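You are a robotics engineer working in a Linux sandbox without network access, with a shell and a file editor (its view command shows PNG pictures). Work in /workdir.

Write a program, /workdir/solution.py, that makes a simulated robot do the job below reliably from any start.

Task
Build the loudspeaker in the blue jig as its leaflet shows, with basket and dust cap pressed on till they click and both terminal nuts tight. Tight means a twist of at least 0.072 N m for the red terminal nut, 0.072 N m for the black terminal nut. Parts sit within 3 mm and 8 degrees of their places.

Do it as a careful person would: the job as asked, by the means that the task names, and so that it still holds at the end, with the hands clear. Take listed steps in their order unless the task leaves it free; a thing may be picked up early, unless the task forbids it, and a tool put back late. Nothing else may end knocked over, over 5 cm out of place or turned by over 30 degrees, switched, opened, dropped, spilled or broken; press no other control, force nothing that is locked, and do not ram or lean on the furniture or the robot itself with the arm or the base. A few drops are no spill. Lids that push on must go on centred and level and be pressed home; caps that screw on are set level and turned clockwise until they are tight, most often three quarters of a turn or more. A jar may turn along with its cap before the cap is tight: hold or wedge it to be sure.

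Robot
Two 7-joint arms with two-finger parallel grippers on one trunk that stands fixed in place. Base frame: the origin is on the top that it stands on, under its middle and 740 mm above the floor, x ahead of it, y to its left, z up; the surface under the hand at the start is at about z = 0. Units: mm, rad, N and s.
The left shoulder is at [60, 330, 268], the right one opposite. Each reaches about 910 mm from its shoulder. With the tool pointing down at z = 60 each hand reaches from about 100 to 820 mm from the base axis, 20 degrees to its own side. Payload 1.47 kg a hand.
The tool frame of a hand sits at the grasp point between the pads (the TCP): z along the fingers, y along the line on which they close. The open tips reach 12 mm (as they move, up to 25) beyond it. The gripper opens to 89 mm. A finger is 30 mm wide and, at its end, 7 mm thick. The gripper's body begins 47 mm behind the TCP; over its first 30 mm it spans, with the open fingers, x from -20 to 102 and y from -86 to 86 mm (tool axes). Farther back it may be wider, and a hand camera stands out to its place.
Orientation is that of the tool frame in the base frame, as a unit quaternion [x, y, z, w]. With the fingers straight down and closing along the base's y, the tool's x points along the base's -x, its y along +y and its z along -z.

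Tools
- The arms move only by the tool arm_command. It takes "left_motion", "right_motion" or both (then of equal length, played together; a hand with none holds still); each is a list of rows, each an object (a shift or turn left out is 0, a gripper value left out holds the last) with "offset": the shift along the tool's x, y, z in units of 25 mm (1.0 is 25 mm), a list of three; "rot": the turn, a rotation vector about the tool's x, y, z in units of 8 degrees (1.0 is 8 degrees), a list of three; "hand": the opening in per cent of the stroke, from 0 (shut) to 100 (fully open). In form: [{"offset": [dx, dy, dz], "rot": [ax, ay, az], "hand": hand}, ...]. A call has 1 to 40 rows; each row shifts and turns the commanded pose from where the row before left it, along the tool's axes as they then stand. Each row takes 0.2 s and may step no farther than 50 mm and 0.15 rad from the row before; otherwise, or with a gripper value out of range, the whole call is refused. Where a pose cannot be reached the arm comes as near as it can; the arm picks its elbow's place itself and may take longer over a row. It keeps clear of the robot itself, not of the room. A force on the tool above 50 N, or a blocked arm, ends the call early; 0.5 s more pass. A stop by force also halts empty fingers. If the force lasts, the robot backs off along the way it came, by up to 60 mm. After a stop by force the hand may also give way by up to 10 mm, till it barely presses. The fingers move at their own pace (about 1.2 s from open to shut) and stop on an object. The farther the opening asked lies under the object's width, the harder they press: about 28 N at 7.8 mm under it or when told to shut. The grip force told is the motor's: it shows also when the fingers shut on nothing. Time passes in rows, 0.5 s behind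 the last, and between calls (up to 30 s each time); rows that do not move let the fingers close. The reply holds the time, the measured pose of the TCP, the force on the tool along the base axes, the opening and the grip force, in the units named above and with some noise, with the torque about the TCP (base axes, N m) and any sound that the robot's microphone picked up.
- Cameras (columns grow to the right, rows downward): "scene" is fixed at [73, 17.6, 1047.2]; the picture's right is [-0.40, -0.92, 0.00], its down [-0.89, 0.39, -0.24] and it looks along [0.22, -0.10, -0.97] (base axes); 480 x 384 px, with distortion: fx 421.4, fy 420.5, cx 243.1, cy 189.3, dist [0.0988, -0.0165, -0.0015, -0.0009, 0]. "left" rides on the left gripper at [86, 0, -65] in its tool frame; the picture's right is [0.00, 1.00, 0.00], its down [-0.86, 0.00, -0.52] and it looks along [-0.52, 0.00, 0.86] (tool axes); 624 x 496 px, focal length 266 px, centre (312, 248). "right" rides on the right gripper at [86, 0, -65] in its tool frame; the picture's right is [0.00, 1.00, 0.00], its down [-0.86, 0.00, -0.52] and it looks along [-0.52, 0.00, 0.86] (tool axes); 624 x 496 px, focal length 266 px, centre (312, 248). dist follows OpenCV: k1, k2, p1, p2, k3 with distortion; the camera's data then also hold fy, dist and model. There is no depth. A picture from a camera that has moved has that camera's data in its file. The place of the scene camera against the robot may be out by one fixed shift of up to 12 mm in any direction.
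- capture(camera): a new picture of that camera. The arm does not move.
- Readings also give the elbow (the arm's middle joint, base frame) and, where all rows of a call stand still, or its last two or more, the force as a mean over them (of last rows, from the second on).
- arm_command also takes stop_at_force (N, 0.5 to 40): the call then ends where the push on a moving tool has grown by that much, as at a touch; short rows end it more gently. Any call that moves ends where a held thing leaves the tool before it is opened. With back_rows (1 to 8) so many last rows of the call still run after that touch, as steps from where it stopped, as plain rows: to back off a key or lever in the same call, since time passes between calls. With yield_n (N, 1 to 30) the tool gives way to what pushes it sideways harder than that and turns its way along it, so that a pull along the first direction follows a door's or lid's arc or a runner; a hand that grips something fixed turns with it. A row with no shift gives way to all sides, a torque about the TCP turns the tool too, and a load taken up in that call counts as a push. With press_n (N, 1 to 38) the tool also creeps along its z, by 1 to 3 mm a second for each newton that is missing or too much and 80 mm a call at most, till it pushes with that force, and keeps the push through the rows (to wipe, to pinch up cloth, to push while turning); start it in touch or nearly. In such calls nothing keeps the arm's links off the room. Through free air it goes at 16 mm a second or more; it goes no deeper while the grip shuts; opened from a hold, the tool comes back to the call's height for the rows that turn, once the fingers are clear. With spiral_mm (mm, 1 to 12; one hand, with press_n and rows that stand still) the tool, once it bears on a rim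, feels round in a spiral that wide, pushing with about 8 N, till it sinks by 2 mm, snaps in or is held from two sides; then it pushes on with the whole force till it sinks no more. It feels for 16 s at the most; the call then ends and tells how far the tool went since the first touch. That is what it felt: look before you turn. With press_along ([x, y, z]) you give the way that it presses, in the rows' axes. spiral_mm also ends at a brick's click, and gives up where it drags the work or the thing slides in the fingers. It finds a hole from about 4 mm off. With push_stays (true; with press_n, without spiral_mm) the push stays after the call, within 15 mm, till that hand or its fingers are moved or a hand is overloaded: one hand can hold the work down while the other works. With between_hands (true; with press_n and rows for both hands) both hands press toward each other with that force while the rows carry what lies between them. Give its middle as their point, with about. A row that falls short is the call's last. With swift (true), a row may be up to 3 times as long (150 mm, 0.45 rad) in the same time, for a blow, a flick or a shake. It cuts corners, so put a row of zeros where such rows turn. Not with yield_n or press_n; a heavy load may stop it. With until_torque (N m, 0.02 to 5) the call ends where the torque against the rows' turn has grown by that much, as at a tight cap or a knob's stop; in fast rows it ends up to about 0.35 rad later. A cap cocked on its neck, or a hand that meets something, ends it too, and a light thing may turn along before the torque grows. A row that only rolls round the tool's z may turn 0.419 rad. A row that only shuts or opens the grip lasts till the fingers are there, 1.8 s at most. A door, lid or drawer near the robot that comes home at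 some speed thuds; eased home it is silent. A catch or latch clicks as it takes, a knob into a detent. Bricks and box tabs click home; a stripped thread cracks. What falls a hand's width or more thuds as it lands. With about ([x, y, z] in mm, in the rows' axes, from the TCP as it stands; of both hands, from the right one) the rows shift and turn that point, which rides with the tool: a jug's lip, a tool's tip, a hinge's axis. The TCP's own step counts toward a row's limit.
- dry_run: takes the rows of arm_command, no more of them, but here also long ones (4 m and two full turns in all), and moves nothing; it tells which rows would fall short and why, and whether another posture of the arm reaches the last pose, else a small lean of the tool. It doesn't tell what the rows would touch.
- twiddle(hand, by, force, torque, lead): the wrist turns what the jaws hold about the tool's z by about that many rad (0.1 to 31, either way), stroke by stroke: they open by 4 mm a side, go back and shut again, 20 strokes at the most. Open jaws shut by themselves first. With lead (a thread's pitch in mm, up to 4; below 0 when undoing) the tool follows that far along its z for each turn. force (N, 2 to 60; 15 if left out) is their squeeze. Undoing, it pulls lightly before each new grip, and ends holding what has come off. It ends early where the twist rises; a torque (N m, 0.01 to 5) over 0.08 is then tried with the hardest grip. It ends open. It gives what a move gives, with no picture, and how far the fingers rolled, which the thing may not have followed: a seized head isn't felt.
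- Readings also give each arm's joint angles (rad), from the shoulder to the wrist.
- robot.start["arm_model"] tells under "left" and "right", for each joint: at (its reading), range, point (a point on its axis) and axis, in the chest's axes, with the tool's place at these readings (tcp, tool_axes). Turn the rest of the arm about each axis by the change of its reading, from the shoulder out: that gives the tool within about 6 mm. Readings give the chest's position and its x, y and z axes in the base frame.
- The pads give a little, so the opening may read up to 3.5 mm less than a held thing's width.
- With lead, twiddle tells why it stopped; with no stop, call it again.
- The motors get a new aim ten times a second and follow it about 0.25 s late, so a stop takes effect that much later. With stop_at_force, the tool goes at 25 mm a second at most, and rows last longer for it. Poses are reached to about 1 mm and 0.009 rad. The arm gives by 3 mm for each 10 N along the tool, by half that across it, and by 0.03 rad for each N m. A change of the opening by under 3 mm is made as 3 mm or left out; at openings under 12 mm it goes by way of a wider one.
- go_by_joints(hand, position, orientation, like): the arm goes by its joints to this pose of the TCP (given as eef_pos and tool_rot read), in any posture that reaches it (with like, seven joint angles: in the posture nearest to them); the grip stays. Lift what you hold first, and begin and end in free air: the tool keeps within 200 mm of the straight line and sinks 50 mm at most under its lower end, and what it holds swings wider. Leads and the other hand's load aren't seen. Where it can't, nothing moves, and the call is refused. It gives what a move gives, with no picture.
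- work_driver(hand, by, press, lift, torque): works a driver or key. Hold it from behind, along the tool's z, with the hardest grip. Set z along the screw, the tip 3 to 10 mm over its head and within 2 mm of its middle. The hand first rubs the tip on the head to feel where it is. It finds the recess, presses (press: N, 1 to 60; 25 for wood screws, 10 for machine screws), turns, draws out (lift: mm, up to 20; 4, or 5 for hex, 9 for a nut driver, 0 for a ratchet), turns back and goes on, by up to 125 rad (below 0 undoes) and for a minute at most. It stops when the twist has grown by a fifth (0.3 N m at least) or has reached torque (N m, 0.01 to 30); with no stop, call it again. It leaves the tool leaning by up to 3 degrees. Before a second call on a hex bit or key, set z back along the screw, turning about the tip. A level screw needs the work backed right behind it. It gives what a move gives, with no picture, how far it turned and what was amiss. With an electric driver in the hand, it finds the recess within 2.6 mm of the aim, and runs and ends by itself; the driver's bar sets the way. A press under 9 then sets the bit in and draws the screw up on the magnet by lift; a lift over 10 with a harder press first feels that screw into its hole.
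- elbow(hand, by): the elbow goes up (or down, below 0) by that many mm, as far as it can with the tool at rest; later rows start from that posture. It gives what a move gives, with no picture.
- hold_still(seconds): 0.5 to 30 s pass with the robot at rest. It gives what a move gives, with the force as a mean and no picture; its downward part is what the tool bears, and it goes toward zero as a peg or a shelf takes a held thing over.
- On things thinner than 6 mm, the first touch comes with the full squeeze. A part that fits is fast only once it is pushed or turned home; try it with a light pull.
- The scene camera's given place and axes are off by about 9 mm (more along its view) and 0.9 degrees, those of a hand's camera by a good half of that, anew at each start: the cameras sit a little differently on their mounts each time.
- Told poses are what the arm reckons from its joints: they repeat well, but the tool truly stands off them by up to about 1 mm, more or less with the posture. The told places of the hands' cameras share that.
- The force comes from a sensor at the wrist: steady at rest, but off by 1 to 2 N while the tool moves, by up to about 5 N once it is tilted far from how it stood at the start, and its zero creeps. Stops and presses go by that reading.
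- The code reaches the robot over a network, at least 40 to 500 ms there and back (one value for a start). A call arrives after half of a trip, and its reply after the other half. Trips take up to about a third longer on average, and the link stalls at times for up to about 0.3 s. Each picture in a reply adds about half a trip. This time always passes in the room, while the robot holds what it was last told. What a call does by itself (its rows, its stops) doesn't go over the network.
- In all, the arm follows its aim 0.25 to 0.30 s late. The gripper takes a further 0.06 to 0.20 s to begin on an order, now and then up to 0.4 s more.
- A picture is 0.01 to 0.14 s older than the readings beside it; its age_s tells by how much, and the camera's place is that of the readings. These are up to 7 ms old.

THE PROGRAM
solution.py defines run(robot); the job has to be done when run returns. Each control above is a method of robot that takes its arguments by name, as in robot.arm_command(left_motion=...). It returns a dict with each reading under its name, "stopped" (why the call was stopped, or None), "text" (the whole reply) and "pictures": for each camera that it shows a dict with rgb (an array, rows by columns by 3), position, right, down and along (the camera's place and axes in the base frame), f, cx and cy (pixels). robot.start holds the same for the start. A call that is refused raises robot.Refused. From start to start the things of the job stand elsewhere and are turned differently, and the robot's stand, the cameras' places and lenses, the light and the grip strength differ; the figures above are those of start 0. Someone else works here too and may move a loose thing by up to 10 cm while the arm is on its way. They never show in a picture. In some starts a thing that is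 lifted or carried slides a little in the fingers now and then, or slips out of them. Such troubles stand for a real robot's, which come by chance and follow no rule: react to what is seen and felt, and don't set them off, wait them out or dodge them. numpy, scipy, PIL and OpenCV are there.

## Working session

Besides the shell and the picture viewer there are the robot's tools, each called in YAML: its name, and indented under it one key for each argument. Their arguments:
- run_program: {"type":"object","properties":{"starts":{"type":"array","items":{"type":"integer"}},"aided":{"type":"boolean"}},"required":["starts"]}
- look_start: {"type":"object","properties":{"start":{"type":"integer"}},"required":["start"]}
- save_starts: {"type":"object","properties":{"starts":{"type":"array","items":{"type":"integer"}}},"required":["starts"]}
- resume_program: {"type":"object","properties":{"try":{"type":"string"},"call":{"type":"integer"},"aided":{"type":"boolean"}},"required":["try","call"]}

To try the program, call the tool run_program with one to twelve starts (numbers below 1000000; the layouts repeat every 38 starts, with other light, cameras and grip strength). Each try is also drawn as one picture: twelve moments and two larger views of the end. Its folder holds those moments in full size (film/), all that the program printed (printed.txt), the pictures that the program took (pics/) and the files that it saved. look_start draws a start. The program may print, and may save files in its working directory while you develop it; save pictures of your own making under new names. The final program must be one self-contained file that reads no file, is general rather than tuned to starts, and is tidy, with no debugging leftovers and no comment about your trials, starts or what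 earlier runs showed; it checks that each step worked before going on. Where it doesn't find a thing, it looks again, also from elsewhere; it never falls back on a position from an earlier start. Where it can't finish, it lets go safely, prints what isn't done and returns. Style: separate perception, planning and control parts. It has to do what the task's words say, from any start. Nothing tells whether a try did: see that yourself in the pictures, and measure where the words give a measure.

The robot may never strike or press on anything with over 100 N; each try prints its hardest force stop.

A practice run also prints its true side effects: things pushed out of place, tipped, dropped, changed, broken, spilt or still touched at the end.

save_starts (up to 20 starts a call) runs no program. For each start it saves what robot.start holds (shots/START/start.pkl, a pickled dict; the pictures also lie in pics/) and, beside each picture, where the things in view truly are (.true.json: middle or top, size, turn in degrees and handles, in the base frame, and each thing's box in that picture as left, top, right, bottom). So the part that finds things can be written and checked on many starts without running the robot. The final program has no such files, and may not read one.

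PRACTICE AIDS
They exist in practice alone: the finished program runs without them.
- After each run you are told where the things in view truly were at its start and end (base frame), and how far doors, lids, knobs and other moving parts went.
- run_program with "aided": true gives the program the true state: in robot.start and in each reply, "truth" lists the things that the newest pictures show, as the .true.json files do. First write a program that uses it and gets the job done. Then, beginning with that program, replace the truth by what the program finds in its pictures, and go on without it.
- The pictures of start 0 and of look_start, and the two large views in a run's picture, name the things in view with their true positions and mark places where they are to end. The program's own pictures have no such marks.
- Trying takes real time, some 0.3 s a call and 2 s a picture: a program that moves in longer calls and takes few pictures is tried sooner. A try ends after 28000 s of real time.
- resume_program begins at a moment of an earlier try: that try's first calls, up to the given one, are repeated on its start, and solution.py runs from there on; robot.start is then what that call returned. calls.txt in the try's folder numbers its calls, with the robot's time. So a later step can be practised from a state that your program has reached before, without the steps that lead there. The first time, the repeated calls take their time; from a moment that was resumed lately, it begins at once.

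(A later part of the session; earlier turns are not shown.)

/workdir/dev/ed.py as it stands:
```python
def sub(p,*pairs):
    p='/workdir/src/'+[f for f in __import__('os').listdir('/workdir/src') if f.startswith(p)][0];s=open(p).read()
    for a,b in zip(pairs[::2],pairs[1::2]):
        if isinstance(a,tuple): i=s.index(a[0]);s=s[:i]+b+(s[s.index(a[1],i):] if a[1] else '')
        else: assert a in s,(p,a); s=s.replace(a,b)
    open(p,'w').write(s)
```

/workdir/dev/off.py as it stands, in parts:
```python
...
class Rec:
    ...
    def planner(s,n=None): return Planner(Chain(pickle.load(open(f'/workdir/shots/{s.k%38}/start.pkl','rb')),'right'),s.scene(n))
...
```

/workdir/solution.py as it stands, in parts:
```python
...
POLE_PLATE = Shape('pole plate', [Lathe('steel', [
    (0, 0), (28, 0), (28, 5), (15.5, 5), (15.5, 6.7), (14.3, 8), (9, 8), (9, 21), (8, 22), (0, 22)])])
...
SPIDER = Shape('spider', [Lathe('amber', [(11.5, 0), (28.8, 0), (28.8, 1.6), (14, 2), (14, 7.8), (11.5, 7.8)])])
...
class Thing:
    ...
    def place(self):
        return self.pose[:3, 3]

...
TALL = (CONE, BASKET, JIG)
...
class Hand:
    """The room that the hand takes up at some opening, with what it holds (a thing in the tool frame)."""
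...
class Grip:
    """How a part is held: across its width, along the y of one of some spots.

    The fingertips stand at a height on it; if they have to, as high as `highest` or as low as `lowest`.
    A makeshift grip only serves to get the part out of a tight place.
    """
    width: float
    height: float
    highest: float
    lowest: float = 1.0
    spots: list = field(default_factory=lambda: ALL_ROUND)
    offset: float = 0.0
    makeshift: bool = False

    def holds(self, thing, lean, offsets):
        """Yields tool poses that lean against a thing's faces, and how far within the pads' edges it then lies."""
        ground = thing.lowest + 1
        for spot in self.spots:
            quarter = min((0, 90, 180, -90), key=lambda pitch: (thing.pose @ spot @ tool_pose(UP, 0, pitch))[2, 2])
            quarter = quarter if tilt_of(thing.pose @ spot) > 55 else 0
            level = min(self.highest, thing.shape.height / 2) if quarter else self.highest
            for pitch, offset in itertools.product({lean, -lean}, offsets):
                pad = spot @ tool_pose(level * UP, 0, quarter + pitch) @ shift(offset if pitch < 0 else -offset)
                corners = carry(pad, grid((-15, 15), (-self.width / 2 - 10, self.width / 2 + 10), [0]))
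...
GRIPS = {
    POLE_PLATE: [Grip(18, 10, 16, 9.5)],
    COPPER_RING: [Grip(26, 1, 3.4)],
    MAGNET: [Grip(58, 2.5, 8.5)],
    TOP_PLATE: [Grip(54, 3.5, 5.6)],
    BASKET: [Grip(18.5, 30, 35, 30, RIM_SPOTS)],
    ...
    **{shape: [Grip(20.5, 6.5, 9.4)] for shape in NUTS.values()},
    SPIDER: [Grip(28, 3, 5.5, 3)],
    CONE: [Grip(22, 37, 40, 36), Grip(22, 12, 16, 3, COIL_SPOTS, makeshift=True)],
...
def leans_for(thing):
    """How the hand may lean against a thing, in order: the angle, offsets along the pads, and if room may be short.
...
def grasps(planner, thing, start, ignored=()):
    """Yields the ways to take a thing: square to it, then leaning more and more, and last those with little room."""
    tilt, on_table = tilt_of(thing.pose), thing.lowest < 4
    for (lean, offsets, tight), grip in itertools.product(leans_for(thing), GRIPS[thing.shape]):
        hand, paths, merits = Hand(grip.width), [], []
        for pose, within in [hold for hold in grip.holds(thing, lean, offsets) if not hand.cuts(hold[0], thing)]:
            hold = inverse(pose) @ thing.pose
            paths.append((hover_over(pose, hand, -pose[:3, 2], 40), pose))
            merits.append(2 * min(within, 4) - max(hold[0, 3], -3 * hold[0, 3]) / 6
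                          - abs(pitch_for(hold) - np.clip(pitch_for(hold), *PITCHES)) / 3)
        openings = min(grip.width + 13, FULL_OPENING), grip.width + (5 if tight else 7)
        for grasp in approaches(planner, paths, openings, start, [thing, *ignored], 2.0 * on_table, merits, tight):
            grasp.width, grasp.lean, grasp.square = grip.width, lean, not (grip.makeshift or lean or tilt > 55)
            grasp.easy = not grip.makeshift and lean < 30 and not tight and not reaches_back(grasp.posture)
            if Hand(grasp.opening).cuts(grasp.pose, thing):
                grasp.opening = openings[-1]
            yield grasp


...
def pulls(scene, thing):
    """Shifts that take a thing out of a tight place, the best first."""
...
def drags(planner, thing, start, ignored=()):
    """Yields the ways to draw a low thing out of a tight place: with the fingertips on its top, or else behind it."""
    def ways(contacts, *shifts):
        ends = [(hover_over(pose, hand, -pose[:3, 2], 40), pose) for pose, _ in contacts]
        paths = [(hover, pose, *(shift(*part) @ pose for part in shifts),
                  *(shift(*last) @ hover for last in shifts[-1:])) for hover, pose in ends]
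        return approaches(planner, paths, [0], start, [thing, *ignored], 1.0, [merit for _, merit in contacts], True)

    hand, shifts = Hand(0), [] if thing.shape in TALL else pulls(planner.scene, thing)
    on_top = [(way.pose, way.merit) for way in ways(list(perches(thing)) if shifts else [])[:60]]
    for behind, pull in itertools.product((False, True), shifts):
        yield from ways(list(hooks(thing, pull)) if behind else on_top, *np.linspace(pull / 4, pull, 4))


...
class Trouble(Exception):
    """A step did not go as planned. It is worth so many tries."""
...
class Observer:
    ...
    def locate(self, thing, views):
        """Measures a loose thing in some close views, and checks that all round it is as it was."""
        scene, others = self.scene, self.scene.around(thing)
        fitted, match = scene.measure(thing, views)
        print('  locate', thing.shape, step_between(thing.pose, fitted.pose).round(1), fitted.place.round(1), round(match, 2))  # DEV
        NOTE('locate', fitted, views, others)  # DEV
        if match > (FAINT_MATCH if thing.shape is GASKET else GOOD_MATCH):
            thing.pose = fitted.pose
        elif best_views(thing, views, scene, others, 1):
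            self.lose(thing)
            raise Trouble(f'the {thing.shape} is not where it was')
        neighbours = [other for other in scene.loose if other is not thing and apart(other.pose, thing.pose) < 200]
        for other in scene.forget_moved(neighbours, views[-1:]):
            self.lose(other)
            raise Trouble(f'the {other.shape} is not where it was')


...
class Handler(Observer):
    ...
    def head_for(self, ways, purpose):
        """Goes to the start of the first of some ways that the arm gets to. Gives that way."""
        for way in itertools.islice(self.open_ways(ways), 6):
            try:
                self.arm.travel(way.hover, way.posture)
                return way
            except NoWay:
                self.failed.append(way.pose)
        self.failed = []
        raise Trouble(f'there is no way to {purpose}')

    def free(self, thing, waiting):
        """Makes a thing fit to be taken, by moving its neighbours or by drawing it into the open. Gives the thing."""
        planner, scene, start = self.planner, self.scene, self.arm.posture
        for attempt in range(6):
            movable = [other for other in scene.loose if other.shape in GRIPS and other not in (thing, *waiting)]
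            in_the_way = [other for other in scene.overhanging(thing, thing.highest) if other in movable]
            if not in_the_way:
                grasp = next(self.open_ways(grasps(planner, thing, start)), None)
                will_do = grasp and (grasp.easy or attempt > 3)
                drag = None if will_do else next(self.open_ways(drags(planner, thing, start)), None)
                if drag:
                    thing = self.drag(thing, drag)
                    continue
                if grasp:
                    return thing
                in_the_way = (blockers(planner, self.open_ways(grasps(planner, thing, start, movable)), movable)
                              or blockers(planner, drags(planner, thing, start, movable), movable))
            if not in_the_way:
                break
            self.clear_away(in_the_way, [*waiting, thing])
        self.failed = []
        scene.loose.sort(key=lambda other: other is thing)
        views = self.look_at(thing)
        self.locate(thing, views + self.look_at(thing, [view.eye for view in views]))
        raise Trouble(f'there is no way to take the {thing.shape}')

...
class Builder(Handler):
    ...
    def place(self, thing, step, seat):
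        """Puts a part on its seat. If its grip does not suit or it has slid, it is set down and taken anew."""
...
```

```bash
cd /workdir; cp -r src /tmp/src_069; cat > /tmp/e.py <<'EOF'
exec(open('/workdir/dev/ed.py').read())
sub('g_',
"""    hand, shifts = Hand(0), [] if thing.shape in TALL else pulls(planner.scene, thing)
""",
"""    hand, shifts = Hand(0), [] if thing.shape in TALL or thing.lowest > 12 else pulls(planner.scene, thing)[:24]
""",
"""    A makeshift grip only serves to get the part out of a tight place.
""",
"""    A makeshift grip only serves to get the part out of a tight place, or upright from a tilt of `least_tilt` or more.
""",
"""    makeshift: bool = False

    def holds""",
"""    makeshift: bool = False
    least_tilt: float = 0.0

    def holds""",
"""    POLE_PLATE: [Grip(18, 10, 16, 9.5)],""",
"""    POLE_PLATE: [Grip(18, 10, 16, 9.5), Grip(56, 1.5, 3.5, makeshift=True, least_tilt=55)],""",
"""    SPIDER: [Grip(28, 3, 5.5, 3)],""",
"""    SPIDER: [Grip(28, 3, 5.5, 3), Grip(57.6, 1, 1, makeshift=True, least_tilt=55)],""",
"""    for (lean, offsets, tight), grip in itertools.product(leans_for(thing), GRIPS[thing.shape]):
""",
"""    grips = [grip for grip in GRIPS[thing.shape] if tilt >= grip.least_tilt]
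    for (lean, offsets, tight), grip in itertools.product(leans_for(thing), grips):
""")
sub('j_',
"raise Trouble(f'there is no way to {purpose}')", "raise Trouble(f'there is no way to {purpose}', tries=6)",
"raise Trouble(f'there is no way to take the {thing.shape}')", "raise Trouble(f'there is no way to take the {thing.shape}', tries=4)")
sub('i_',
"raise Trouble(f'the {thing.shape} is not where it was')", "raise Trouble(f'the {thing.shape} is not where it was', tries=8)",
"raise Trouble(f'the {other.shape} is not where it was')", "raise Trouble(f'the {other.shape} is not where it was', tries=8)")
EOF
python /tmp/e.py; grep -n "def tilt_of" -A4 src/a_*.py; cat src/*.py | grep -v '# DEV$' > solution.py; python -m py_compile solution.py; python dev/lint.py solution.py x; wc solution.py; grep -n "DEV\|NOTE\|_tb\|open(" solution.py; grep -h "^  drag \[" -r /workdir/*/06[2-7]*/log.txt /workdir/06[2-7]*/log.txt 2>/dev/null | head -30; ls /workdir | head -30
```

```text
94:def tilt_of(pose):
95-    return float(np.degrees(np.arccos(np.clip(pose[2, 2], -1, 1))))
96-
97-
98-def apart(first, second):
unused eye in edges
  2672  15534 132350 solution.py
__pycache__
dev
hp
lg
mk.sh
pics
pr
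runs
shots
solution.py
src
start0
tl
v
```

```bash
cd /workdir; sed -i 's/pulls(planner.scene, thing)\[:24\]/pulls(planner.scene, thing)/' src/g_grasps.py; cat src/*.py | grep -v '# DEV$' > solution.py; python -m py_compile solution.py; python dev/lint.py solution.py x; awk 'length>120' solution.py | wc -l; sed -n 1,40p solution.py; diff -r /tmp/src_067 src; grep -n "#" solution.py | grep -v "=====" | head -60
```

```text
unused eye in edges
0
"""Builds the loudspeaker in the blue jig, in the order of its leaflet.

The file has five parts: geometry, models of the things, perception, planning and control.
Lengths are in mm, forces in N, and angles in degrees except for joints. A pose is a 4 x 4 matrix.
"""
import contextlib
import itertools
import re
from collections import Counter
from dataclasses import dataclass, field

import cv2
import numpy as np
from scipy import ndimage
from scipy.sparse.csgraph import dijkstra
from scipy.spatial import cKDTree
from scipy.spatial.transform import Rotation

# ======================================================================================
# Geometry
# ======================================================================================

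UP = np.array([0.0, 0.0, 1.0])


def shift(x=0.0, y=0.0, z=0.0):
    pose = np.eye(4)
    pose[:3, 3] = x, y, z
    return pose


def turn(x=0.0, y=0.0, z=0.0):
    """The pose that turns by a rotation vector."""
    pose = np.eye(4)
    pose[:3, :3] = cv2.Rodrigues(np.radians([x, y, z]).astype(float))[0]
    return pose


def flat(x, y, z=0.0, yaw=0.0):
    return shift(x, y, z) @ turn(z=yaw)
diff -r /tmp/src_067/g_grasps.py src/g_grasps.py
16c16
<     A makeshift grip only serves to get the part out of a tight place.
---
>     A makeshift grip only serves to get the part out of a tight place, or upright from a tilt of `least_tilt` or more.
24a25
>     least_tilt: float = 0.0
53c54
<     POLE_PLATE: [Grip(18, 10, 16, 9.5)],
---
>     POLE_PLATE: [Grip(18, 10, 16, 9.5), Grip(56, 1.5, 3.5, makeshift=True, least_tilt=55)],
60c61
<     SPIDER: [Grip(28, 3, 5.5, 3)],
---
>     SPIDER: [Grip(28, 3, 5.5, 3), Grip(57.6, 1, 1, makeshift=True, least_tilt=55)],
126,127c127,128
<     """Whether a thing is on a seat. The basket may take the parts under it along, as far as their play allows."""
<     play = 3.8 if thing.shape is BASKET else 2.3
---
>     """Whether a thing is on a seat. A part that is pressed on may take those under it along, as they have play."""
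>     play = 3.8 if thing.shape in PRESS_SPOTS else 2.3
209c210,211
<     for (lean, offsets, tight), grip in itertools.product(leans_for(thing), GRIPS[thing.shape]):
---
>     grips = [grip for grip in GRIPS[thing.shape] if tilt >= grip.least_tilt]
>     for (lean, offsets, tight), grip in itertools.product(leans_for(thing), grips):
292c294
<     hand, shifts = Hand(0), [] if thing.shape in TALL else pulls(planner.scene, thing)
---
>     hand, shifts = Hand(0), [] if thing.shape in TALL or thing.lowest > 12 else pulls(planner.scene, thing)
diff -r /tmp/src_067/i_looking.py src/i_looking.py
123c123
<             raise Trouble(f'the {thing.shape} is not where it was')
---
>             raise Trouble(f'the {thing.shape} is not where it was', tries=8)
127c127
<             raise Trouble(f'the {other.shape} is not where it was')
---
>             raise Trouble(f'the {other.shape} is not where it was', tries=8)
diff -r /tmp/src_067/j_handling.py src/j_handling.py
83c83
<         raise Trouble(f'there is no way to {purpose}')
---
>         raise Trouble(f'there is no way to {purpose}', tries=6)
109c109
<         raise Trouble(f'there is no way to take the {thing.shape}')
---
>         raise Trouble(f'there is no way to take the {thing.shape}', tries=4)
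diff -r /tmp/src_067/k_task.py src/k_task.py
8c8
< NUT_PITCH, NUT_TURNS = 0.8, 6
---
> NUT_PITCH, NUT_TURNS, NUT_PUSH = 0.8, 6, 3.0
218c218,219
<         stopped = self.arm.play([{'rot': [0, 0, angle / 8]} for angle in angles], until_torque=0.06, press_n=3)
---
>         rows = [{'rot': [0, 0, angle / 8]} for angle in angles]
>         stopped = self.arm.play(rows, until_torque=0.06, press_n=NUT_PUSH)
234c235
<         """Turns the held nut on in small steps, while the wrist at rest feels it bind. Tells if it has become tight."""
---
>         """Turns the held nut on in small steps under a light push, while it binds. Tells if it has become tight."""
238c239
<             arm.line(arm.aim @ turn(z=3))
---
>             arm.play([{'rot': [0, 0, 3 / 8]}], press_n=NUT_PUSH)
20:# Geometry
116:# Models of the things
406:# The gripper's body and the camera, in the tool frame.
412:# Perception: pictures, and models fitted to their edges
719:# Perception: finding things by their paints and outlines
722:# For each paint: the least and the most that it is bluer, greener and brighter than the table.
1126:# Planning: postures and routes that keep clear
1136:    # Balls that cover the right arm, with all joints at zero: link, x, y, z from the shoulder, radius.
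1142:    # Balls for the room that the robot keeps between its foot (link -1) or shoulder and its wrist or hand.
1449:# Planning: the steps of the leaflet, grasps and places
1515:# For the parts that click: the opening at which the fingertips bear on them, and the height at which they do.
1793:# Control: the arm
1974:# Control: looking
2101:# Control: handling loose parts
2350:# Control: the job
```

run_program:
  starts: [301,302,303,304,305,306,307,308,309,310,311,312]

```text
start 301: the program ran to its end; ended at 1407 s after 833 calls; force stops 0; side effects: none; picture: runs/070_start301/film.png
truly, at the start (base frame, mm): pole plate middle [152.0, -73.0, 11.0], turned 122.0 degrees; copper ring middle [313.0, 112.0, 3.0], turned -88.0 degrees; ring magnet middle [306.0, -3.0, 6.0], turned 102.0 degrees; top plate middle [226.0, 34.0, 6.0], turned 179.0 degrees; red terminal collar middle [495.0, -68.0, 4.0], turned -154.0 degrees; black terminal collar middle [507.0, -254.0, 4.0], turned -137.0 degrees; yellow spider middle [216.0, -403.0, 4.0], turned 5.0 degrees; speaker cone middle [324.0, -387.0, 24.0], turned -91.0 degrees; gasket segment middle [254.0, -170.0, 5.0], turned -64.0 degrees; gasket segment middle [154.0, -210.0, 5.0], turned -64.0 degrees; gasket segment middle [421.0, -288.0, 5.0], turned -1.0 degrees; gasket segment middle [386.0, -378.0, 5.0], turned 1.0 degrees; speaker basket middle [457.0, 79.0, 29.0], turned -85.0 degrees; red terminal nut middle [479.0, -143.0, 6.0], turned 88.0 degrees; black terminal nut middle [439.0, -232.0, 6.0], turned 64.0 degrees; dust cap middle [553.0, -454.0, 7.0], turned -122.0 degrees
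truly, at the end (base frame, mm): pole plate middle [386.0, -135.0, 17.0], turned 122.0 degrees; copper ring middle [386.0, -134.0, 17.0], turned -117.0 degrees; ring magnet middle [386.0, -135.0, 17.0], turned 83.0 degrees; top plate middle [386.0, -135.0, 26.0], turned 148.0 degrees; red terminal collar middle [309.0, -117.0, 71.0], turned -121.0 degrees; black terminal collar middle [309.0, -152.0, 71.0], turned 176.0 degrees; speaker cone middle [386.0, -135.0, 47.0], turned 103.0 degrees; gasket segment middle [336.0, -135.0, 73.0], turned 90.0 degrees; gasket segment middle [387.0, -85.0, 73.0], turned 0.0 degrees; gasket segment middle [387.0, -185.0, 73.0], turned -179.0 degrees; gasket segment middle [437.0, -135.0, 73.0], turned -90.0 degrees; speaker basket middle [373.0, -135.0, 57.0], turned -91.0 degrees; red terminal nut middle [309.0, -116.0, 81.0], turned -8.0 degrees; black terminal nut middle [308.0, -152.0, 81.0], turned 29.0 degrees; dust cap middle [386.0, -135.0, 68.0], turned 133.0 degrees; loudspeaker leaflet middle [642.0, -158.0, 133.0], turned -90.0 degrees
Trouble: stopped (right hand): the held thing left the tool.
Trouble: stopped in row 3 (right hand): the force on the tool changed by as much as was asked.
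Drawing the gasket segment into the open.
The loudspeaker is built.

start 302: the program ran to its end; ended at 1675 s after 885 calls; force stops 0; side effects: none; picture: runs/070_start302/film.png
truly, at the start (base frame, mm): pole plate middle [208.0, -353.0, 11.0], turned 1.0 degrees; copper ring middle [304.0, 35.0, 3.0], turned -178.0 degrees; ring magnet middle [165.0, -169.0, 6.0], turned -103.0 degrees; top plate middle [494.0, -433.0, 6.0], turned -6.0 degrees; red terminal collar middle [172.0, -421.0, 4.0], turned -124.0 degrees; black terminal collar middle [303.0, -240.0, 4.0], turned 31.0 degrees; yellow spider middle [391.0, -468.0, 4.0], turned -108.0 degrees; speaker cone middle [252.0, -474.0, 33.0], turned 118.0 degrees; gasket segment middle [255.0, -480.0, 5.0], turned 92.0 degrees; gasket segment middle [599.0, -572.0, 5.0], turned 20.0 degrees; gasket segment middle [384.0, -620.0, 5.0], turned -43.0 degrees; gasket segment middle [77.0, -505.0, 5.0], turned -66.0 degrees; speaker basket middle [437.0, -163.0, 29.0], turned -177.0 degrees; red terminal nut middle [455.0, -289.0, 6.0], turned -135.0 degrees; black terminal nut middle [253.0, -624.0, 6.0], turned 114.0 degrees; dust cap middle [307.0, -612.0, 7.0], turned 56.0 degrees
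truly, at the end (base frame, mm): pole plate middle [385.0, -335.0, 17.0], turned -68.0 degrees; copper ring middle [385.0, -335.0, 17.0], turned 144.0 degrees; top plate middle [386.0, -334.0, 26.0], turned 11.0 degrees; black terminal collar middle [308.0, -353.0, 71.0], turned 23.0 degrees; yellow spider middle [386.0, -334.0, 44.0], turned -63.0 degrees; speaker cone middle [385.0, -335.0, 47.0], turned 157.0 degrees; gasket segment middle [385.0, -384.0, 73.0], turned -180.0 degrees; gasket segment middle [336.0, -335.0, 73.0], turned 90.0 degrees; gasket segment middle [436.0, -335.0, 73.0], turned -90.0 degrees; gasket segment middle [386.0, -284.0, 73.0], turned 0.0 degrees; speaker basket middle [373.0, -335.0, 57.0], turned -90.0 degrees; red terminal nut middle [308.0, -317.0, 81.0], turned -110.0 degrees; black terminal nut middle [308.0, -353.0, 81.0], turned 109.0 degrees; dust cap middle [385.0, -335.0, 66.0], turned 143.0 degrees; loudspeaker leaflet middle [649.0, -246.0, 133.0], turned -89.0 degrees; two-way speaker leaflet middle [639.0, 390.0, 133.0], turned -90.0 degrees
The loudspeaker is built.

start 303: the program ran to its end; ended at 1639 s after 829 calls; force stops 0; side effects: none; picture: runs/070_start303/film.png
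truly, at the start (base frame, mm): pole plate middle [209.0, 57.0, 11.0], turned -178.0 degrees; copper ring middle [336.0, 79.0, 3.0], turned -167.0 degrees; ring magnet middle [220.0, 164.0, 6.0], turned 102.0 degrees; top plate middle [310.0, 218.0, 6.0], turned -167.0 degrees; red terminal collar middle [463.0, -26.0, 4.0], turned 153.0 degrees; black terminal collar middle [391.0, -26.0, 4.0], turned 24.0 degrees; yellow spider middle [225.0, -92.0, 4.0], turned 143.0 degrees; speaker cone middle [359.0, -427.0, 24.0], turned -173.0 degrees; gasket segment middle [219.0, -326.0, 5.0], turned -17.0 degrees; gasket segment middle [189.0, -235.0, 5.0], turned 50.0 degrees; gasket segment middle [413.0, -289.0, 5.0], turned 33.0 degrees; gasket segment middle [488.0, -144.0, 5.0], turned 36.0 degrees; speaker basket middle [466.0, 97.0, 29.0], turned -91.0 degrees; red terminal nut middle [307.0, 23.0, 6.0], turned 57.0 degrees; black terminal nut middle [327.0, -257.0, 6.0], turned -70.0 degrees; dust cap middle [354.0, -207.0, 7.0], turned -54.0 degrees
truly, at the end (base frame, mm): pole plate middle [386.0, -135.0, 17.0], turned 179.0 degrees; copper ring middle [386.0, -135.0, 17.0], turned 161.0 degrees; ring magnet middle [386.0, -135.0, 17.0], turned 51.0 degrees; top plate middle [386.0, -135.0, 26.0], turned 164.0 degrees; red terminal collar middle [309.0, -117.0, 71.0], turned 179.0 degrees; black terminal collar middle [309.0, -153.0, 71.0], turned 21.0 degrees; yellow spider middle [386.0, -135.0, 44.0], turned 127.0 degrees; speaker cone middle [386.0, -135.0, 47.0], turned -63.0 degrees; gasket segment middle [386.0, -185.0, 73.0], turned 180.0 degrees; gasket segment middle [336.0, -136.0, 73.0], turned 91.0 degrees; gasket segment middle [436.0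, -136.0, 73.0], turned -90.0 degrees; gasket segment middle [386.0, -85.0, 73.0], turned 0.0 degrees; speaker basket middle [373.0, -135.0, 57.0], turned -91.0 degrees; red terminal nut middle [308.0, -116.0, 81.0], turned -41.0 degrees; black terminal nut middle [308.0, -152.0, 81.0], turned -61.0 degrees; dust cap middle [386.0, -135.0, 68.0], turned 21.0 degrees
The cone has slid in the fingers.
Trouble: the gasket segment does not sit right.
The loudspeaker is built.

start 304: the program ran to its end; ended at 1624 s after 1007 calls; force stops 0; side effects: none; picture: runs/070_start304/film.png
truly, at the start (base frame, mm): pole plate middle [240.0, 30.0, 11.0], turned 51.0 degrees; copper ring middle [498.0, -85.0, 3.0], turned 72.0 degrees; ring magnet middle [448.0, 63.0, 6.0], turned -177.0 degrees; top plate middle [176.0, -175.0, 6.0], turned 107.0 degrees; black terminal collar middle [286.0, -262.0, 4.0], turned 87.0 degrees; yellow spider middle [190.0, -253.0, 4.0], turned 1.0 degrees; speaker cone middle [349.0, -366.0, 24.0], turned 25.0 degrees; gasket segment middle [363.0, -472.0, 5.0], turned 7.0 degrees; gasket segment middle [237.0, -354.0, 5.0], turned 70.0 degrees; gasket segment middle [227.0, -429.0, 5.0], turned -1.0 degrees; gasket segment middle [349.0, -262.0, 5.0], turned -176.0 degrees; speaker basket middle [402.0, 196.0, 29.0], turned -84.0 degrees; red terminal nut middle [330.0, -52.0, 6.0], turned 47.0 degrees; black terminal nut middle [271.0, -211.0, 6.0], turned -48.0 degrees; dust cap middle [260.0, -47.0, 7.0], turned -137.0 degrees; loudspeaker leaflet middle [647.0, -114.0, 133.0], turned -90.0 degrees
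truly, at the end (base frame, mm): copper ring middle [386.0, -135.0, 17.0], turned 72.0 degrees; ring magnet middle [386.0, -135.0, 17.0], turned 152.0 degrees; speaker cone middle [386.0, -135.0, 47.0], turned -120.0 degrees; gasket segment middle [387.0, -86.0, 73.0], turned -1.0 degrees; gasket segment middle [386.0, -186.0, 73.0], turned 179.0 degrees; gasket segment middle [336.0, -136.0, 73.0], turned 89.0 degrees; gasket segment middle [436.0, -136.0, 73.0], turned -90.0 degrees; speaker basket middle [373.0, -136.0, 57.0], turned -91.0 degrees; red terminal nut middle [308.0, -117.0, 81.0], turned 48.0 degrees; black terminal nut middle [308.0, -153.0, 81.0], turned -10.0 degrees; dust cap middle [386.0, -135.0, 68.0], turned -121.0 degrees; loudspeaker leaflet middle [647.0, -114.0, 133.0], turned -90.0 degrees; two-way speaker leaflet middle [638.0, 590.0, 133.0], turned -90.0 degrees; damping block middle [490.0, 470.0, 15.0], turned -90.0 degrees; cone stand middle [490.0, -380.0, 12.0], turned -90.0 degrees; square woofer middle [375.0, 440.0, 28.0], turned -90.0 degrees
Trouble: the basket does not sit right.
Moving the cone out of the way.
Drawing the gasket segment into the open.
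Drawing the gasket segment into the open.
The loudspeaker is built.

start 305: the program ran to its end; ended at 1596 s after 908 calls; force stops 0; side effects: none; picture: runs/070_start305/film.png
truly, at the start (base frame, mm): pole plate middle [215.0, 104.0, 11.0], turned -177.0 degrees; copper ring middle [332.0, 225.0, 3.0], turned 61.0 degrees; ring magnet middle [405.0, 224.0, 6.0], turned -64.0 degrees; top plate middle [209.0, 223.0, 6.0], turned -156.0 degrees; red terminal collar middle [284.0, -221.0, 4.0], turned -158.0 degrees; black terminal collar middle [457.0, -88.0, 4.0], turned 125.0 degrees; yellow spider middle [220.0, -15.0, 4.0], turned -95.0 degrees; speaker cone middle [341.0, -330.0, 24.0], turned -141.0 degrees; gasket segment middle [211.0, -306.0, 5.0], turned -83.0 degrees; gasket segment middle [318.0, -422.0, 5.0], turned -93.0 degrees; gasket segment middle [263.0, -295.0, 5.0], turned 86.0 degrees; gasket segment middle [393.0, -281.0, 5.0], turned 22.0 degrees; speaker basket middle [393.0, 40.0, 29.0], turned -65.0 degrees; red terminal nut middle [118.0, -158.0, 6.0], turned -35.0 degrees; black terminal nut middle [268.0, -462.0, 6.0], turned 167.0 degrees; dust cap middle [384.0, -215.0, 7.0], turned -46.0 degrees
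truly, at the end (base frame, mm): pole plate middle [386.0, -135.0, 17.0], turned 160.0 degrees; copper ring middle [386.0, -134.0, 17.0], turned 38.0 degrees; ring magnet middle [386.0, -135.0, 17.0], turned -87.0 degrees; top plate middle [386.0, -135.0, 26.0], turned 144.0 degrees; red terminal collar middle [308.0, -117.0, 71.0], turned -128.0 degrees; black terminal collar middle [309.0, -153.0, 71.0], turned 179.0 degrees; yellow spider middle [386.0, -135.0, 44.0], turned -124.0 degrees; speaker cone middle [386.0, -135.0, 47.0], turned 176.0 degrees; gasket segment middle [386.0, -85.0, 73.0], turned 0.0 degrees; gasket segment middle [337.0, -136.0, 73.0], turned 89.0 degrees; gasket segment middle [387.0, -184.0, 73.0], turned -180.0 degrees; gasket segment middle [436.0, -134.0, 73.0], turned -90.0 degrees; speaker basket middle [373.0, -135.0, 57.0], turned -90.0 degrees; red terminal nut middle [308.0, -117.0, 81.0], turned -41.0 degrees; black terminal nut middle [308.0, -153.0, 81.0], turned -170.0 degrees; dust cap middle [386.0, -135.0, 66.0], turned 0.0 degrees
Trouble: the fingers do not hold the black nut.
Trouble: the gasket segment is not where it was.
Drawing the gasket segment into the open.
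Drawing the gasket segment into the open.
The gasket segment has slid in the fingers.
The loudspeaker is built.

start 306: the program ran to its end; ended at 1465 s after 799 calls; force stops 0; side effects: none; picture: runs/070_start306/film.png
truly, at the start (base frame, mm): pole plate middle [156.0, -130.0, 11.0], turned 93.0 degrees; copper ring middle [471.0, -253.0, 3.0], turned 30.0 degrees; ring magnet middle [127.0, -21.0, 6.0], turned -160.0 degrees; top plate middle [460.0, -384.0, 6.0], turned 89.0 degrees; red terminal collar middle [386.0, -428.0, 4.0], turned -14.0 degrees; black terminal collar middle [497.0, -295.0, 4.0], turned -169.0 degrees; yellow spider middle [274.0, -399.0, 4.0], turned -90.0 degrees; speaker cone middle [439.0, -534.0, 24.0], turned 0.0 degrees; gasket segment middle [284.0, -493.0, 5.0], turned -179.0 degrees; gasket segment middle [198.0, -276.0, 5.0], turned 144.0 degrees; gasket segment middle [310.0, -548.0, 5.0], turned -9.0 degrees; speaker basket middle [448.0, 30.0, 29.0], turned 170.0 degrees; red terminal nut middle [239.0, -147.0, 6.0], turned 157.0 degrees; black terminal nut middle [510.0, -202.0, 6.0], turned -145.0 degrees; dust cap middle [347.0, -358.0, 7.0], turned -137.0 degrees; cone stand middle [490.0, -480.0, 12.0], turned -90.0 degrees
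truly, at the end (base frame, mm): pole plate middle [386.0, -235.0, 17.0], turned 18.0 degrees; copper ring middle [386.0, -235.0, 17.0], turned 45.0 degrees; ring magnet middle [386.0, -235.0, 17.0], turned 155.0 degrees; top plate middle [387.0, -235.0, 26.0], turned 118.0 degrees; red terminal collar middle [309.0, -216.0, 71.0], turned 104.0 degrees; black terminal collar middle [309.0, -252.0, 71.0], turned 127.0 degrees; yellow spider middle [386.0, -235.0, 44.0], turned -1.0 degrees; speaker cone middle [386.0, -235.0, 47.0], turned 38.0 degrees; gasket segment middle [437.0, -236.0, 73.0], turned -91.0 degrees; gasket segment middle [336.0, -235.0, 73.0], turned 90.0 degrees; gasket segment middle [386.0, -285.0, 73.0], turned 180.0 degrees; gasket segment middle [386.0, -185.0, 73.0], turned 0.0 degrees; speaker basket middle [373.0, -235.0, 57.0], turned -91.0 degrees; red terminal nut middle [309.0, -216.0, 81.0], turned 110.0 degrees; black terminal nut middle [308.0, -252.0, 81.0], turned 121.0 degrees; dust cap middle [386.0, -235.0, 66.0], turned -92.0 degrees
The cone has slid in the fingers.
Drawing the gasket segment into the open.
Trouble: stopped (right hand): the held thing left the tool.
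The loudspeaker is built.

start 307: the program ran to its end; ended at 1397 s after 833 calls; force stops 0; side effects: none; picture: runs/070_start307/film.png
truly, at the start (base frame, mm): pole plate middle [262.0, -225.0, 11.0], turned -46.0 degrees; copper ring middle [120.0, -214.0, 3.0], turned 158.0 degrees; ring magnet middle [402.0, -173.0, 6.0], turned -122.0 degrees; top plate middle [198.0, -317.0, 6.0], turned -75.0 degrees; red terminal collar middle [402.0, -577.0, 4.0], turned 74.0 degrees; black terminal collar middle [514.0, -458.0, 4.0], turned 92.0 degrees; yellow spider middle [435.0, -475.0, 4.0], turned -117.0 degrees; speaker cone middle [166.0, -551.0, 24.0], turned -38.0 degrees; gasket segment middle [425.0, -670.0, 5.0], turned 157.0 degrees; gasket segment middle [217.0, -609.0, 5.0], turned 117.0 degrees; gasket segment middle [458.0, -409.0, 5.0], turned -178.0 degrees; gasket segment middle [320.0, -560.0, 5.0], turned -69.0 degrees; speaker basket middle [341.0, -4.0, 29.0], turned -100.0 degrees; red terminal nut middle [172.0, -423.0, 6.0], turned 150.0 degrees; black terminal nut middle [332.0, -417.0, 6.0], turned 169.0 degrees; dust cap middle [500.0, -272.0, 7.0], turned -30.0 degrees
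truly, at the end (base frame, mm): pole plate middle [386.0, -335.0, 17.0], turned -77.0 degrees; ring magnet middle [386.0, -335.0, 17.0], turned -168.0 degrees; top plate middle [386.0, -336.0, 26.0], turned -31.0 degrees; red terminal collar middle [309.0, -316.0, 71.0], turned -164.0 degrees; black terminal collar middle [308.0, -353.0, 71.0], turned 180.0 degrees; yellow spider middle [387.0, -335.0, 44.0], turned -117.0 degrees; speaker cone middle [386.0, -335.0, 47.0], turned 34.0 degrees; gasket segment middle [387.0, -286.0, 73.0], turned -1.0 degrees; gasket segment middle [337.0, -335.0, 73.0], turned 90.0 degrees; gasket segment middle [386.0, -386.0, 73.0], turned 180.0 degrees; gasket segment middle [436.0, -336.0, 73.0], turned -90.0 degrees; speaker basket middle [373.0, -335.0, 57.0], turned -91.0 degrees; red terminal nut middle [309.0, -317.0, 81.0], turned 131.0 degrees; black terminal nut middle [308.0, -353.0, 81.0], turned -150.0 degrees; dust cap middle [386.0, -335.0, 66.0], turned -31.0 degrees; loudspeaker leaflet middle [644.0, -356.0, 133.0], turned -90.0 degrees
Drawing the gasket segment into the open.
The gasket segment has slid in the fingers.
The loudspeaker is built.

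start 308: the program ran to its end; ended at 2142 s after 1001 calls; force stops 0; side effects: none; picture: runs/070_start308/film.png
truly, at the start (base frame, mm): pole plate middle [280.0, -32.0, 11.0], turned -25.0 degrees; copper ring middle [221.0, -234.0, 3.0], turned 6.0 degrees; ring magnet middle [259.0, 203.0, 6.0], turned -178.0 degrees; top plate middle [476.0, -256.0, 6.0], turned 64.0 degrees; red terminal collar middle [378.0, 15.0, 4.0], turned -69.0 degrees; black terminal collar middle [544.0, -452.0, 4.0], turned -9.0 degrees; yellow spider middle [391.0, -246.0, 4.0], turned -92.0 degrees; speaker cone middle [282.0, -406.0, 24.0], turned 176.0 degrees; gasket segment middle [114.0, -223.0, 5.0], turned 118.0 degrees; gasket segment middle [302.0, -279.0, 5.0], turned 44.0 degrees; gasket segment middle [147.0, -396.0, 5.0], turned -75.0 degrees; gasket segment middle [221.0, -146.0, 5.0], turned 53.0 degrees; speaker basket middle [417.0, 195.0, 29.0], turned 80.0 degrees; red terminal nut middle [560.0, -404.0, 6.0], turned -132.0 degrees; black terminal nut middle [453.0, -74.0, 6.0], turned 28.0 degrees; dust cap middle [490.0, -145.0, 7.0], turned 10.0 degrees
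truly, at the end (base frame, mm): pole plate middle [386.0, -135.0, 17.0], turned -70.0 degrees; copper ring middle [386.0, -135.0, 17.0], turned -70.0 degrees; ring magnet middle [386.0, -135.0, 17.0], turned 151.0 degrees; top plate middle [385.0, -135.0, 26.0], turned 98.0 degrees; red terminal collar middle [308.0, -118.0, 71.0], turned -147.0 degrees; black terminal collar middle [308.0, -153.0, 71.0], turned 77.0 degrees; yellow spider middle [385.0, -135.0, 44.0], turned -92.0 degrees; speaker cone middle [385.0, -135.0, 47.0], turned -138.0 degrees; gasket segment middle [386.0, -85.0, 73.0], turned -1.0 degrees; gasket segment middle [435.0, -135.0, 73.0], turned -91.0 degrees; gasket segment middle [386.0, -185.0, 73.0], turned -180.0 degrees; gasket segment middle [336.0, -136.0, 73.0], turned 90.0 degrees; speaker basket middle [372.0, -135.0, 57.0], turned -90.0 degrees; red terminal nut middle [307.0, -117.0, 81.0], turned -90.0 degrees; black terminal nut middle [307.0, -153.0, 81.0], turned 69.0 degrees; dust cap middle [385.0, -135.0, 68.0], turned 25.0 degrees
Drawing the gasket segment into the open.
Drawing the gasket segment into the open.
Drawing the gasket segment into the open.
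Drawing the gasket segment into the open.
Drawing the gasket segment into the open.
The loudspeaker is built.

start 309: the program ran to its end; ended at 1490 s after 910 calls; force stops 0; side effects: none; picture: runs/070_start309/film.png
truly, at the start (base frame, mm): pole plate middle [159.0, -268.0, 11.0], turned 96.0 degrees; copper ring middle [214.0, 58.0, 3.0], turned -111.0 degrees; ring magnet middle [222.0, 133.0, 6.0], turned -25.0 degrees; top plate middle [187.0, -20.0, 6.0], turned -166.0 degrees; red terminal collar middle [362.0, -348.0, 4.0], turned 131.0 degrees; black terminal collar middle [255.0, -119.0, 4.0], turned 124.0 degrees; yellow spider middle [413.0, -260.0, 4.0], turned -91.0 degrees; speaker cone middle [391.0, -227.0, 25.0], turned -67.0 degrees; gasket segment middle [167.0, -161.0, 5.0], turned 162.0 degrees; gasket segment middle [467.0, -42.0, 5.0], turned 122.0 degrees; gasket segment middle [280.0, -292.0, 5.0], turned -96.0 degrees; speaker basket middle [355.0, 145.0, 29.0], turned -169.0 degrees; red terminal nut middle [334.0, -395.0, 6.0], turned 1.0 degrees; black terminal nut middle [343.0, -42.0, 6.0], turned 162.0 degrees; dust cap middle [255.0, -63.0, 7.0], turned 173.0 degrees; loudspeaker leaflet middle [641.0, -74.0, 133.0], turned -89.0 degrees
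truly, at the end (base frame, mm): ring magnet middle [386.0, -135.0, 17.0], turned -126.0 degrees; black terminal collar middle [308.0, -152.0, 71.0], turned 55.0 degrees; yellow spider middle [386.0, -135.0, 44.0], turned -32.0 degrees; speaker cone middle [386.0, -136.0, 47.0], turned -130.0 degrees; gasket segment middle [386.0, -86.0, 73.0], turned 0.0 degrees; gasket segment middle [337.0, -135.0, 73.0], turned 89.0 degrees; gasket segment middle [436.0, -136.0, 73.0], turned -89.0 degrees; gasket segment middle [387.0, -185.0, 73.0], turned 179.0 degrees; speaker basket middle [373.0, -135.0, 57.0], turned -91.0 degrees; red terminal nut middle [309.0, -116.0, 81.0], turned 76.0 degrees; black terminal nut middle [308.0, -152.0, 81.0], turned 140.0 degrees; dust cap middle [386.0, -136.0, 66.0], turned 172.0 degrees; loudspeaker leaflet middle [641.0, -74.0, 133.0], turned -89.0 degrees; two-way speaker leaflet middle [639.0, 590.0, 133.0], turned -90.0 degrees; cone stand middle [490.0, -380.0, 12.0], turned -90.0 degrees; damping block middle [490.0, 470.0, 15.0], turned -90.0 degrees
Trouble: stopped in row 6 (right hand): the held thing left the tool.
Moving the cone out of the way.
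The gasket segment has slid in the fingers.
Drawing the gasket segment into the open.
Drawing the gasket segment into the open.
The loudspeaker is built.

start 310: the program ran to its end; ended at 1559 s after 850 calls; force stops 0; side effects: none; picture: runs/070_start310/film.png
truly, at the start (base frame, mm): pole plate middle [102.0, -186.0, 11.0], turned 176.0 degrees; copper ring middle [420.0, -256.0, 3.0], turned -15.0 degrees; ring magnet middle [234.0, -180.0, 6.0], turned 10.0 degrees; top plate middle [289.0, -9.0, 6.0], turned -140.0 degrees; red terminal collar middle [243.0, -268.0, 4.0], turned -72.0 degrees; black terminal collar middle [379.0, -622.0, 4.0], turned -137.0 degrees; yellow spider middle [109.0, -648.0, 4.0], turned -39.0 degrees; speaker cone middle [71.0, -515.0, 24.0], turned -55.0 degrees; gasket segment middle [250.0, -587.0, 5.0], turned -57.0 degrees; gasket segment middle [567.0, -679.0, 5.0], turned -53.0 degrees; gasket segment middle [166.0, -487.0, 5.0], turned -102.0 degrees; gasket segment middle [421.0, -328.0, 5.0], turned 54.0 degrees; speaker basket middle [397.0, -157.0, 29.0], turned -91.0 degrees; red terminal nut middle [181.0, -329.0, 6.0], turned -46.0 degrees; black terminal nut middle [364.0, -517.0, 6.0], turned 43.0 degrees; dust cap middle [316.0, -634.0, 7.0], turned -104.0 degrees
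truly, at the end (base frame, mm): copper ring middle [336.0, -385.0, 17.0], turned -45.0 degrees; ring magnet middle [336.0, -386.0, 17.0], turned -37.0 degrees; top plate middle [336.0, -386.0, 26.0], turned 157.0 degrees; red terminal collar middle [259.0, -367.0, 71.0], turned -12.0 degrees; black terminal collar middle [258.0, -403.0, 71.0], turned -46.0 degrees; speaker cone middle [336.0, -386.0, 47.0], turned 103.0 degrees; gasket segment middle [337.0, -336.0, 73.0], turned -1.0 degrees; gasket segment middle [335.0, -436.0, 73.0], turned 180.0 degrees; gasket segment middle [287.0, -386.0, 73.0], turned 90.0 degrees; gasket segment middle [386.0, -386.0, 73.0], turned -91.0 degrees; speaker basket middle [323.0, -386.0, 57.0], turned -91.0 degrees; red terminal nut middle [258.0, -367.0, 81.0], turned -7.0 degrees; black terminal nut middle [258.0, -403.0, 81.0], turned 8.0 degrees; dust cap middle [336.0, -386.0, 68.0], turned -30.0 degrees; loudspeaker leaflet middle [589.0, -385.0, 133.0], turned -90.0 degrees; two-way speaker leaflet middle [589.0, 340.0, 133.0], turned -90.0 degrees
The loudspeaker is built.

start 311: the program ran to its end; ended at 1849 s after 1054 calls; force stops 0; side effects: none; picture: runs/070_start311/film.png
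truly, at the start (base frame, mm): pole plate middle [244.0, -74.0, 11.0], turned -89.0 degrees; copper ring middle [227.0, -142.0, 3.0], turned -74.0 degrees; ring magnet middle [263.0, 134.0, 6.0], turned -148.0 degrees; top plate middle [94.0, -234.0, 6.0], turned 48.0 degrees; red terminal collar middle [174.0, -428.0, 4.0], turned 73.0 degrees; black terminal collar middle [431.0, -112.0, 4.0], turned 64.0 degrees; yellow spider middle [165.0, -362.0, 4.0], turned -87.0 degrees; speaker cone middle [314.0, -352.0, 24.0], turned 79.0 degrees; gasket segment middle [433.0, -319.0, 5.0], turned 61.0 degrees; gasket segment middle [203.0, -264.0, 5.0], turned -76.0 degrees; gasket segment middle [48.0, -463.0, 5.0], turned -24.0 degrees; gasket segment middle [351.0, -368.0, 5.0], turned -123.0 degrees; speaker basket middle [413.0, 40.0, 29.0], turned -92.0 degrees; red terminal nut middle [340.0, -81.0, 6.0], turned -70.0 degrees; black terminal nut middle [409.0, -227.0, 6.0], turned -127.0 degrees; dust cap middle [149.0, -68.0, 7.0], turned 96.0 degrees
truly, at the end (base frame, mm): ring magnet middle [336.0, -185.0, 17.0], turned -179.0 degrees; red terminal collar middle [259.0, -166.0, 71.0], turned 28.0 degrees; black terminal collar middle [258.0, -202.0, 71.0], turned 118.0 degrees; speaker cone middle [336.0, -185.0, 47.0], turned 112.0 degrees; gasket segment middle [336.0, -135.0, 73.0], turned 0.0 degrees; gasket segment middle [287.0, -185.0, 73.0], turned 90.0 degrees; gasket segment middle [385.0, -186.0, 73.0], turned -90.0 degrees; gasket segment middle [335.0, -236.0, 73.0], turned -180.0 degrees; speaker basket middle [323.0, -186.0, 57.0], turned -91.0 degrees; red terminal nut middle [258.0, -166.0, 81.0], turned -121.0 degrees; black terminal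 nut middle [257.0, -202.0, 81.0], turned 149.0 degrees; dust cap middle [336.0, -185.0, 66.0], turned 38.0 degrees; loudspeaker leaflet middle [598.0, -213.0, 133.0], turned -92.0 degrees; two-way speaker leaflet middle [589.0, 540.0, 133.0], turned -90.0 degrees; cone stand middle [440.0, -430.0, 12.0], turned -90.0 degrees; damping block middle [440.0, 420.0, 15.0], turned -90.0 degrees
Drawing the top plate into the open.
The black collar has slid in the fingers.
Trouble: the fingers do not hold the red collar.
Drawing the gasket segment into the open.
The gasket segment has slid in the fingers.
The loudspeaker is built.

start 312: the program ran to its end; ended at 2057 s after 1135 calls; force stops 0; side effects: none; picture: runs/070_start312/film.png
truly, at the start (base frame, mm): pole plate middle [181.0, -247.0, 11.0], turned 168.0 degrees; copper ring middle [457.0, -92.0, 3.0], turned 51.0 degrees; ring magnet middle [171.0, -149.0, 6.0], turned 163.0 degrees; top plate middle [360.0, -74.0, 6.0], turned -76.0 degrees; red terminal collar middle [322.0, -460.0, 4.0], turned -77.0 degrees; black terminal collar middle [295.0, -115.0, 4.0], turned 163.0 degrees; yellow spider middle [164.0, -460.0, 4.0], turned -178.0 degrees; speaker cone middle [418.0, -335.0, 24.0], turned 116.0 degrees; gasket segment middle [249.0, -476.0, 5.0], turned 4.0 degrees; gasket segment middle [346.0, -538.0, 5.0], turned 4.0 degrees; gasket segment middle [469.0, -325.0, 5.0], turned 72.0 degrees; gasket segment middle [511.0, -550.0, 5.0], turned -10.0 degrees; speaker basket middle [377.0, 83.0, 29.0], turned 18.0 degrees; red terminal nut middle [256.0, -145.0, 6.0], turned 157.0 degrees; black terminal nut middle [281.0, -393.0, 6.0], turned 131.0 degrees; dust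 cap middle [480.0, -217.0, 7.0], turned -68.0 degrees
truly, at the end (base frame, mm): copper ring middle [386.0, -234.0, 17.0], turned 36.0 degrees; top plate middle [386.0, -235.0, 26.0], turned 131.0 degrees; red terminal collar middle [309.0, -217.0, 71.0], turned -47.0 degrees; black terminal collar middle [308.0, -253.0, 71.0], turned 100.0 degrees; speaker cone middle [386.0, -235.0, 47.0], turned 130.0 degrees; gasket segment middle [336.0, -235.0, 73.0], turned 89.0 degrees; gasket segment middle [436.0, -236.0, 73.0], turned -90.0 degrees; gasket segment middle [386.0, -285.0, 73.0], turned 179.0 degrees; gasket segment middle [387.0, -185.0, 73.0], turned 0.0 degrees; speaker basket middle [373.0, -235.0, 57.0], turned -91.0 degrees; red terminal nut middle [308.0, -216.0, 81.0], turned 109.0 degrees; black terminal nut middle [308.0, -252.0, 81.0], turned 168.0 degrees; dust cap middle [386.0, -235.0, 66.0], turned 8.0 degrees; loudspeaker leaflet middle [641.0, -244.0, 133.0], turned -91.0 degrees; two-way speaker leaflet middle [639.0, 490.0, 133.0], turned -90.0 degrees; cone stand middle [490.0, -480.0, 12.0], turned -90.0 degrees
Trouble: stopped in row 6 (right hand): the held thing left the tool.
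Trouble: stopped (right hand): the held thing left the tool.
Trouble: the top plate lies the other way up.
Trouble: the top plate lies the other way up.
Moving the cone out of the way.
The red collar has slid in the fingers.
The gasket segment has slid in the fingers.
Drawing the gasket segment into the open.
Drawing the gasket segment into the open.
Drawing the gasket segment into the open.
The gasket segment has slid in the fingers.
The loudspeaker is built.
```

```bash
cd /workdir; ls runs/070_start301; ls runs/070_start301/film; head -c 1500 runs/070_start301/calls.txt; echo; grep -il "snap\|click" runs/070_start301/* 2>/dev/null; cmp solution.py <(cat src/*.py | grep -v '# DEV$') && echo "solution.py unchanged"
```

```text
calls.txt
film
film.png
pics
printed.txt
solution.py
00_0s.png
01_37s.png
02_100s.png
03_146s.png
04_229s.png
05_325s.png
06_507s.png
07_706s.png
08_874s.png
09_1022s.png
10_1259s.png
11_1407s.png
1 3.4 s go_by_joints
2 4.3 s arm_command
3 7.6 s go_by_joints
4 8.4 s arm_command
5 8.5 s capture
6 10.3 s go_by_joints
7 12.0 s go_by_joints
8 12.8 s arm_command
9 12.9 s capture
10 18.7 s go_by_joints
11 20.9 s go_by_joints
12 21.8 s arm_command
13 21.8 s capture
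14 24.1 s go_by_joints
15 24.9 s arm_command
16 25.0 s capture
17 27.4 s go_by_joints
18 28.2 s arm_command
19 28.3 s capture
20 30.5 s go_by_joints
21 31.4 s arm_command
22 31.4 s capture
23 33.7 s go_by_joints
24 34.6 s arm_command
25 34.6 s capture
26 37.0 s arm_command
27 41.7 s go_by_joints
28 42.5 s arm_command
29 42.6 s capture
30 44.0 s go_by_joints
31 47.3 s go_by_joints
32 48.1 s arm_command
33 48.2 s capture
34 50.1 s go_by_joints
35 51.0 s arm_command
36 51.1 s capture
37 52.8 s go_by_joints
38 53.6 s arm_command
39 53.7 s capture
40 55.5 s go_by_joints
41 57.4 s go_by_joints
42 58.2 s arm_command
43 58.2 s capture
44 60.1 s go_by_joints
45 61.8 s go_by_joints
46 63.5 s go_by_joints
47 64.3 s arm_command
48 64.4 s capture
49 66.7 s go_by_joints
50 67.5 s arm_command
51 67.6 s capture
52 71.9 s go_by_joints
53 72.8 s arm_command
54 72.8 s capture
55 75.4 s go_by_joints
56 77.0 s go_by_joints
57 77.9 s arm_command
58 77.9 s capture
59 100.1 s arm_command
60 102.3 s go_by_joints
61 104.1 s go_by_joints
62 107.9 s arm_command
63 110.4 s arm_command
64 111.6 s arm_command
65 114.5 s arm_command
66 116.9 s go_by_joints
67 118.0 s arm_command
68 118.0 s capture
69 121.6 s go_by_joints
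70 122.5 s arm_command
71
runs/070_start301/solution.py
solution.py unchanged
```

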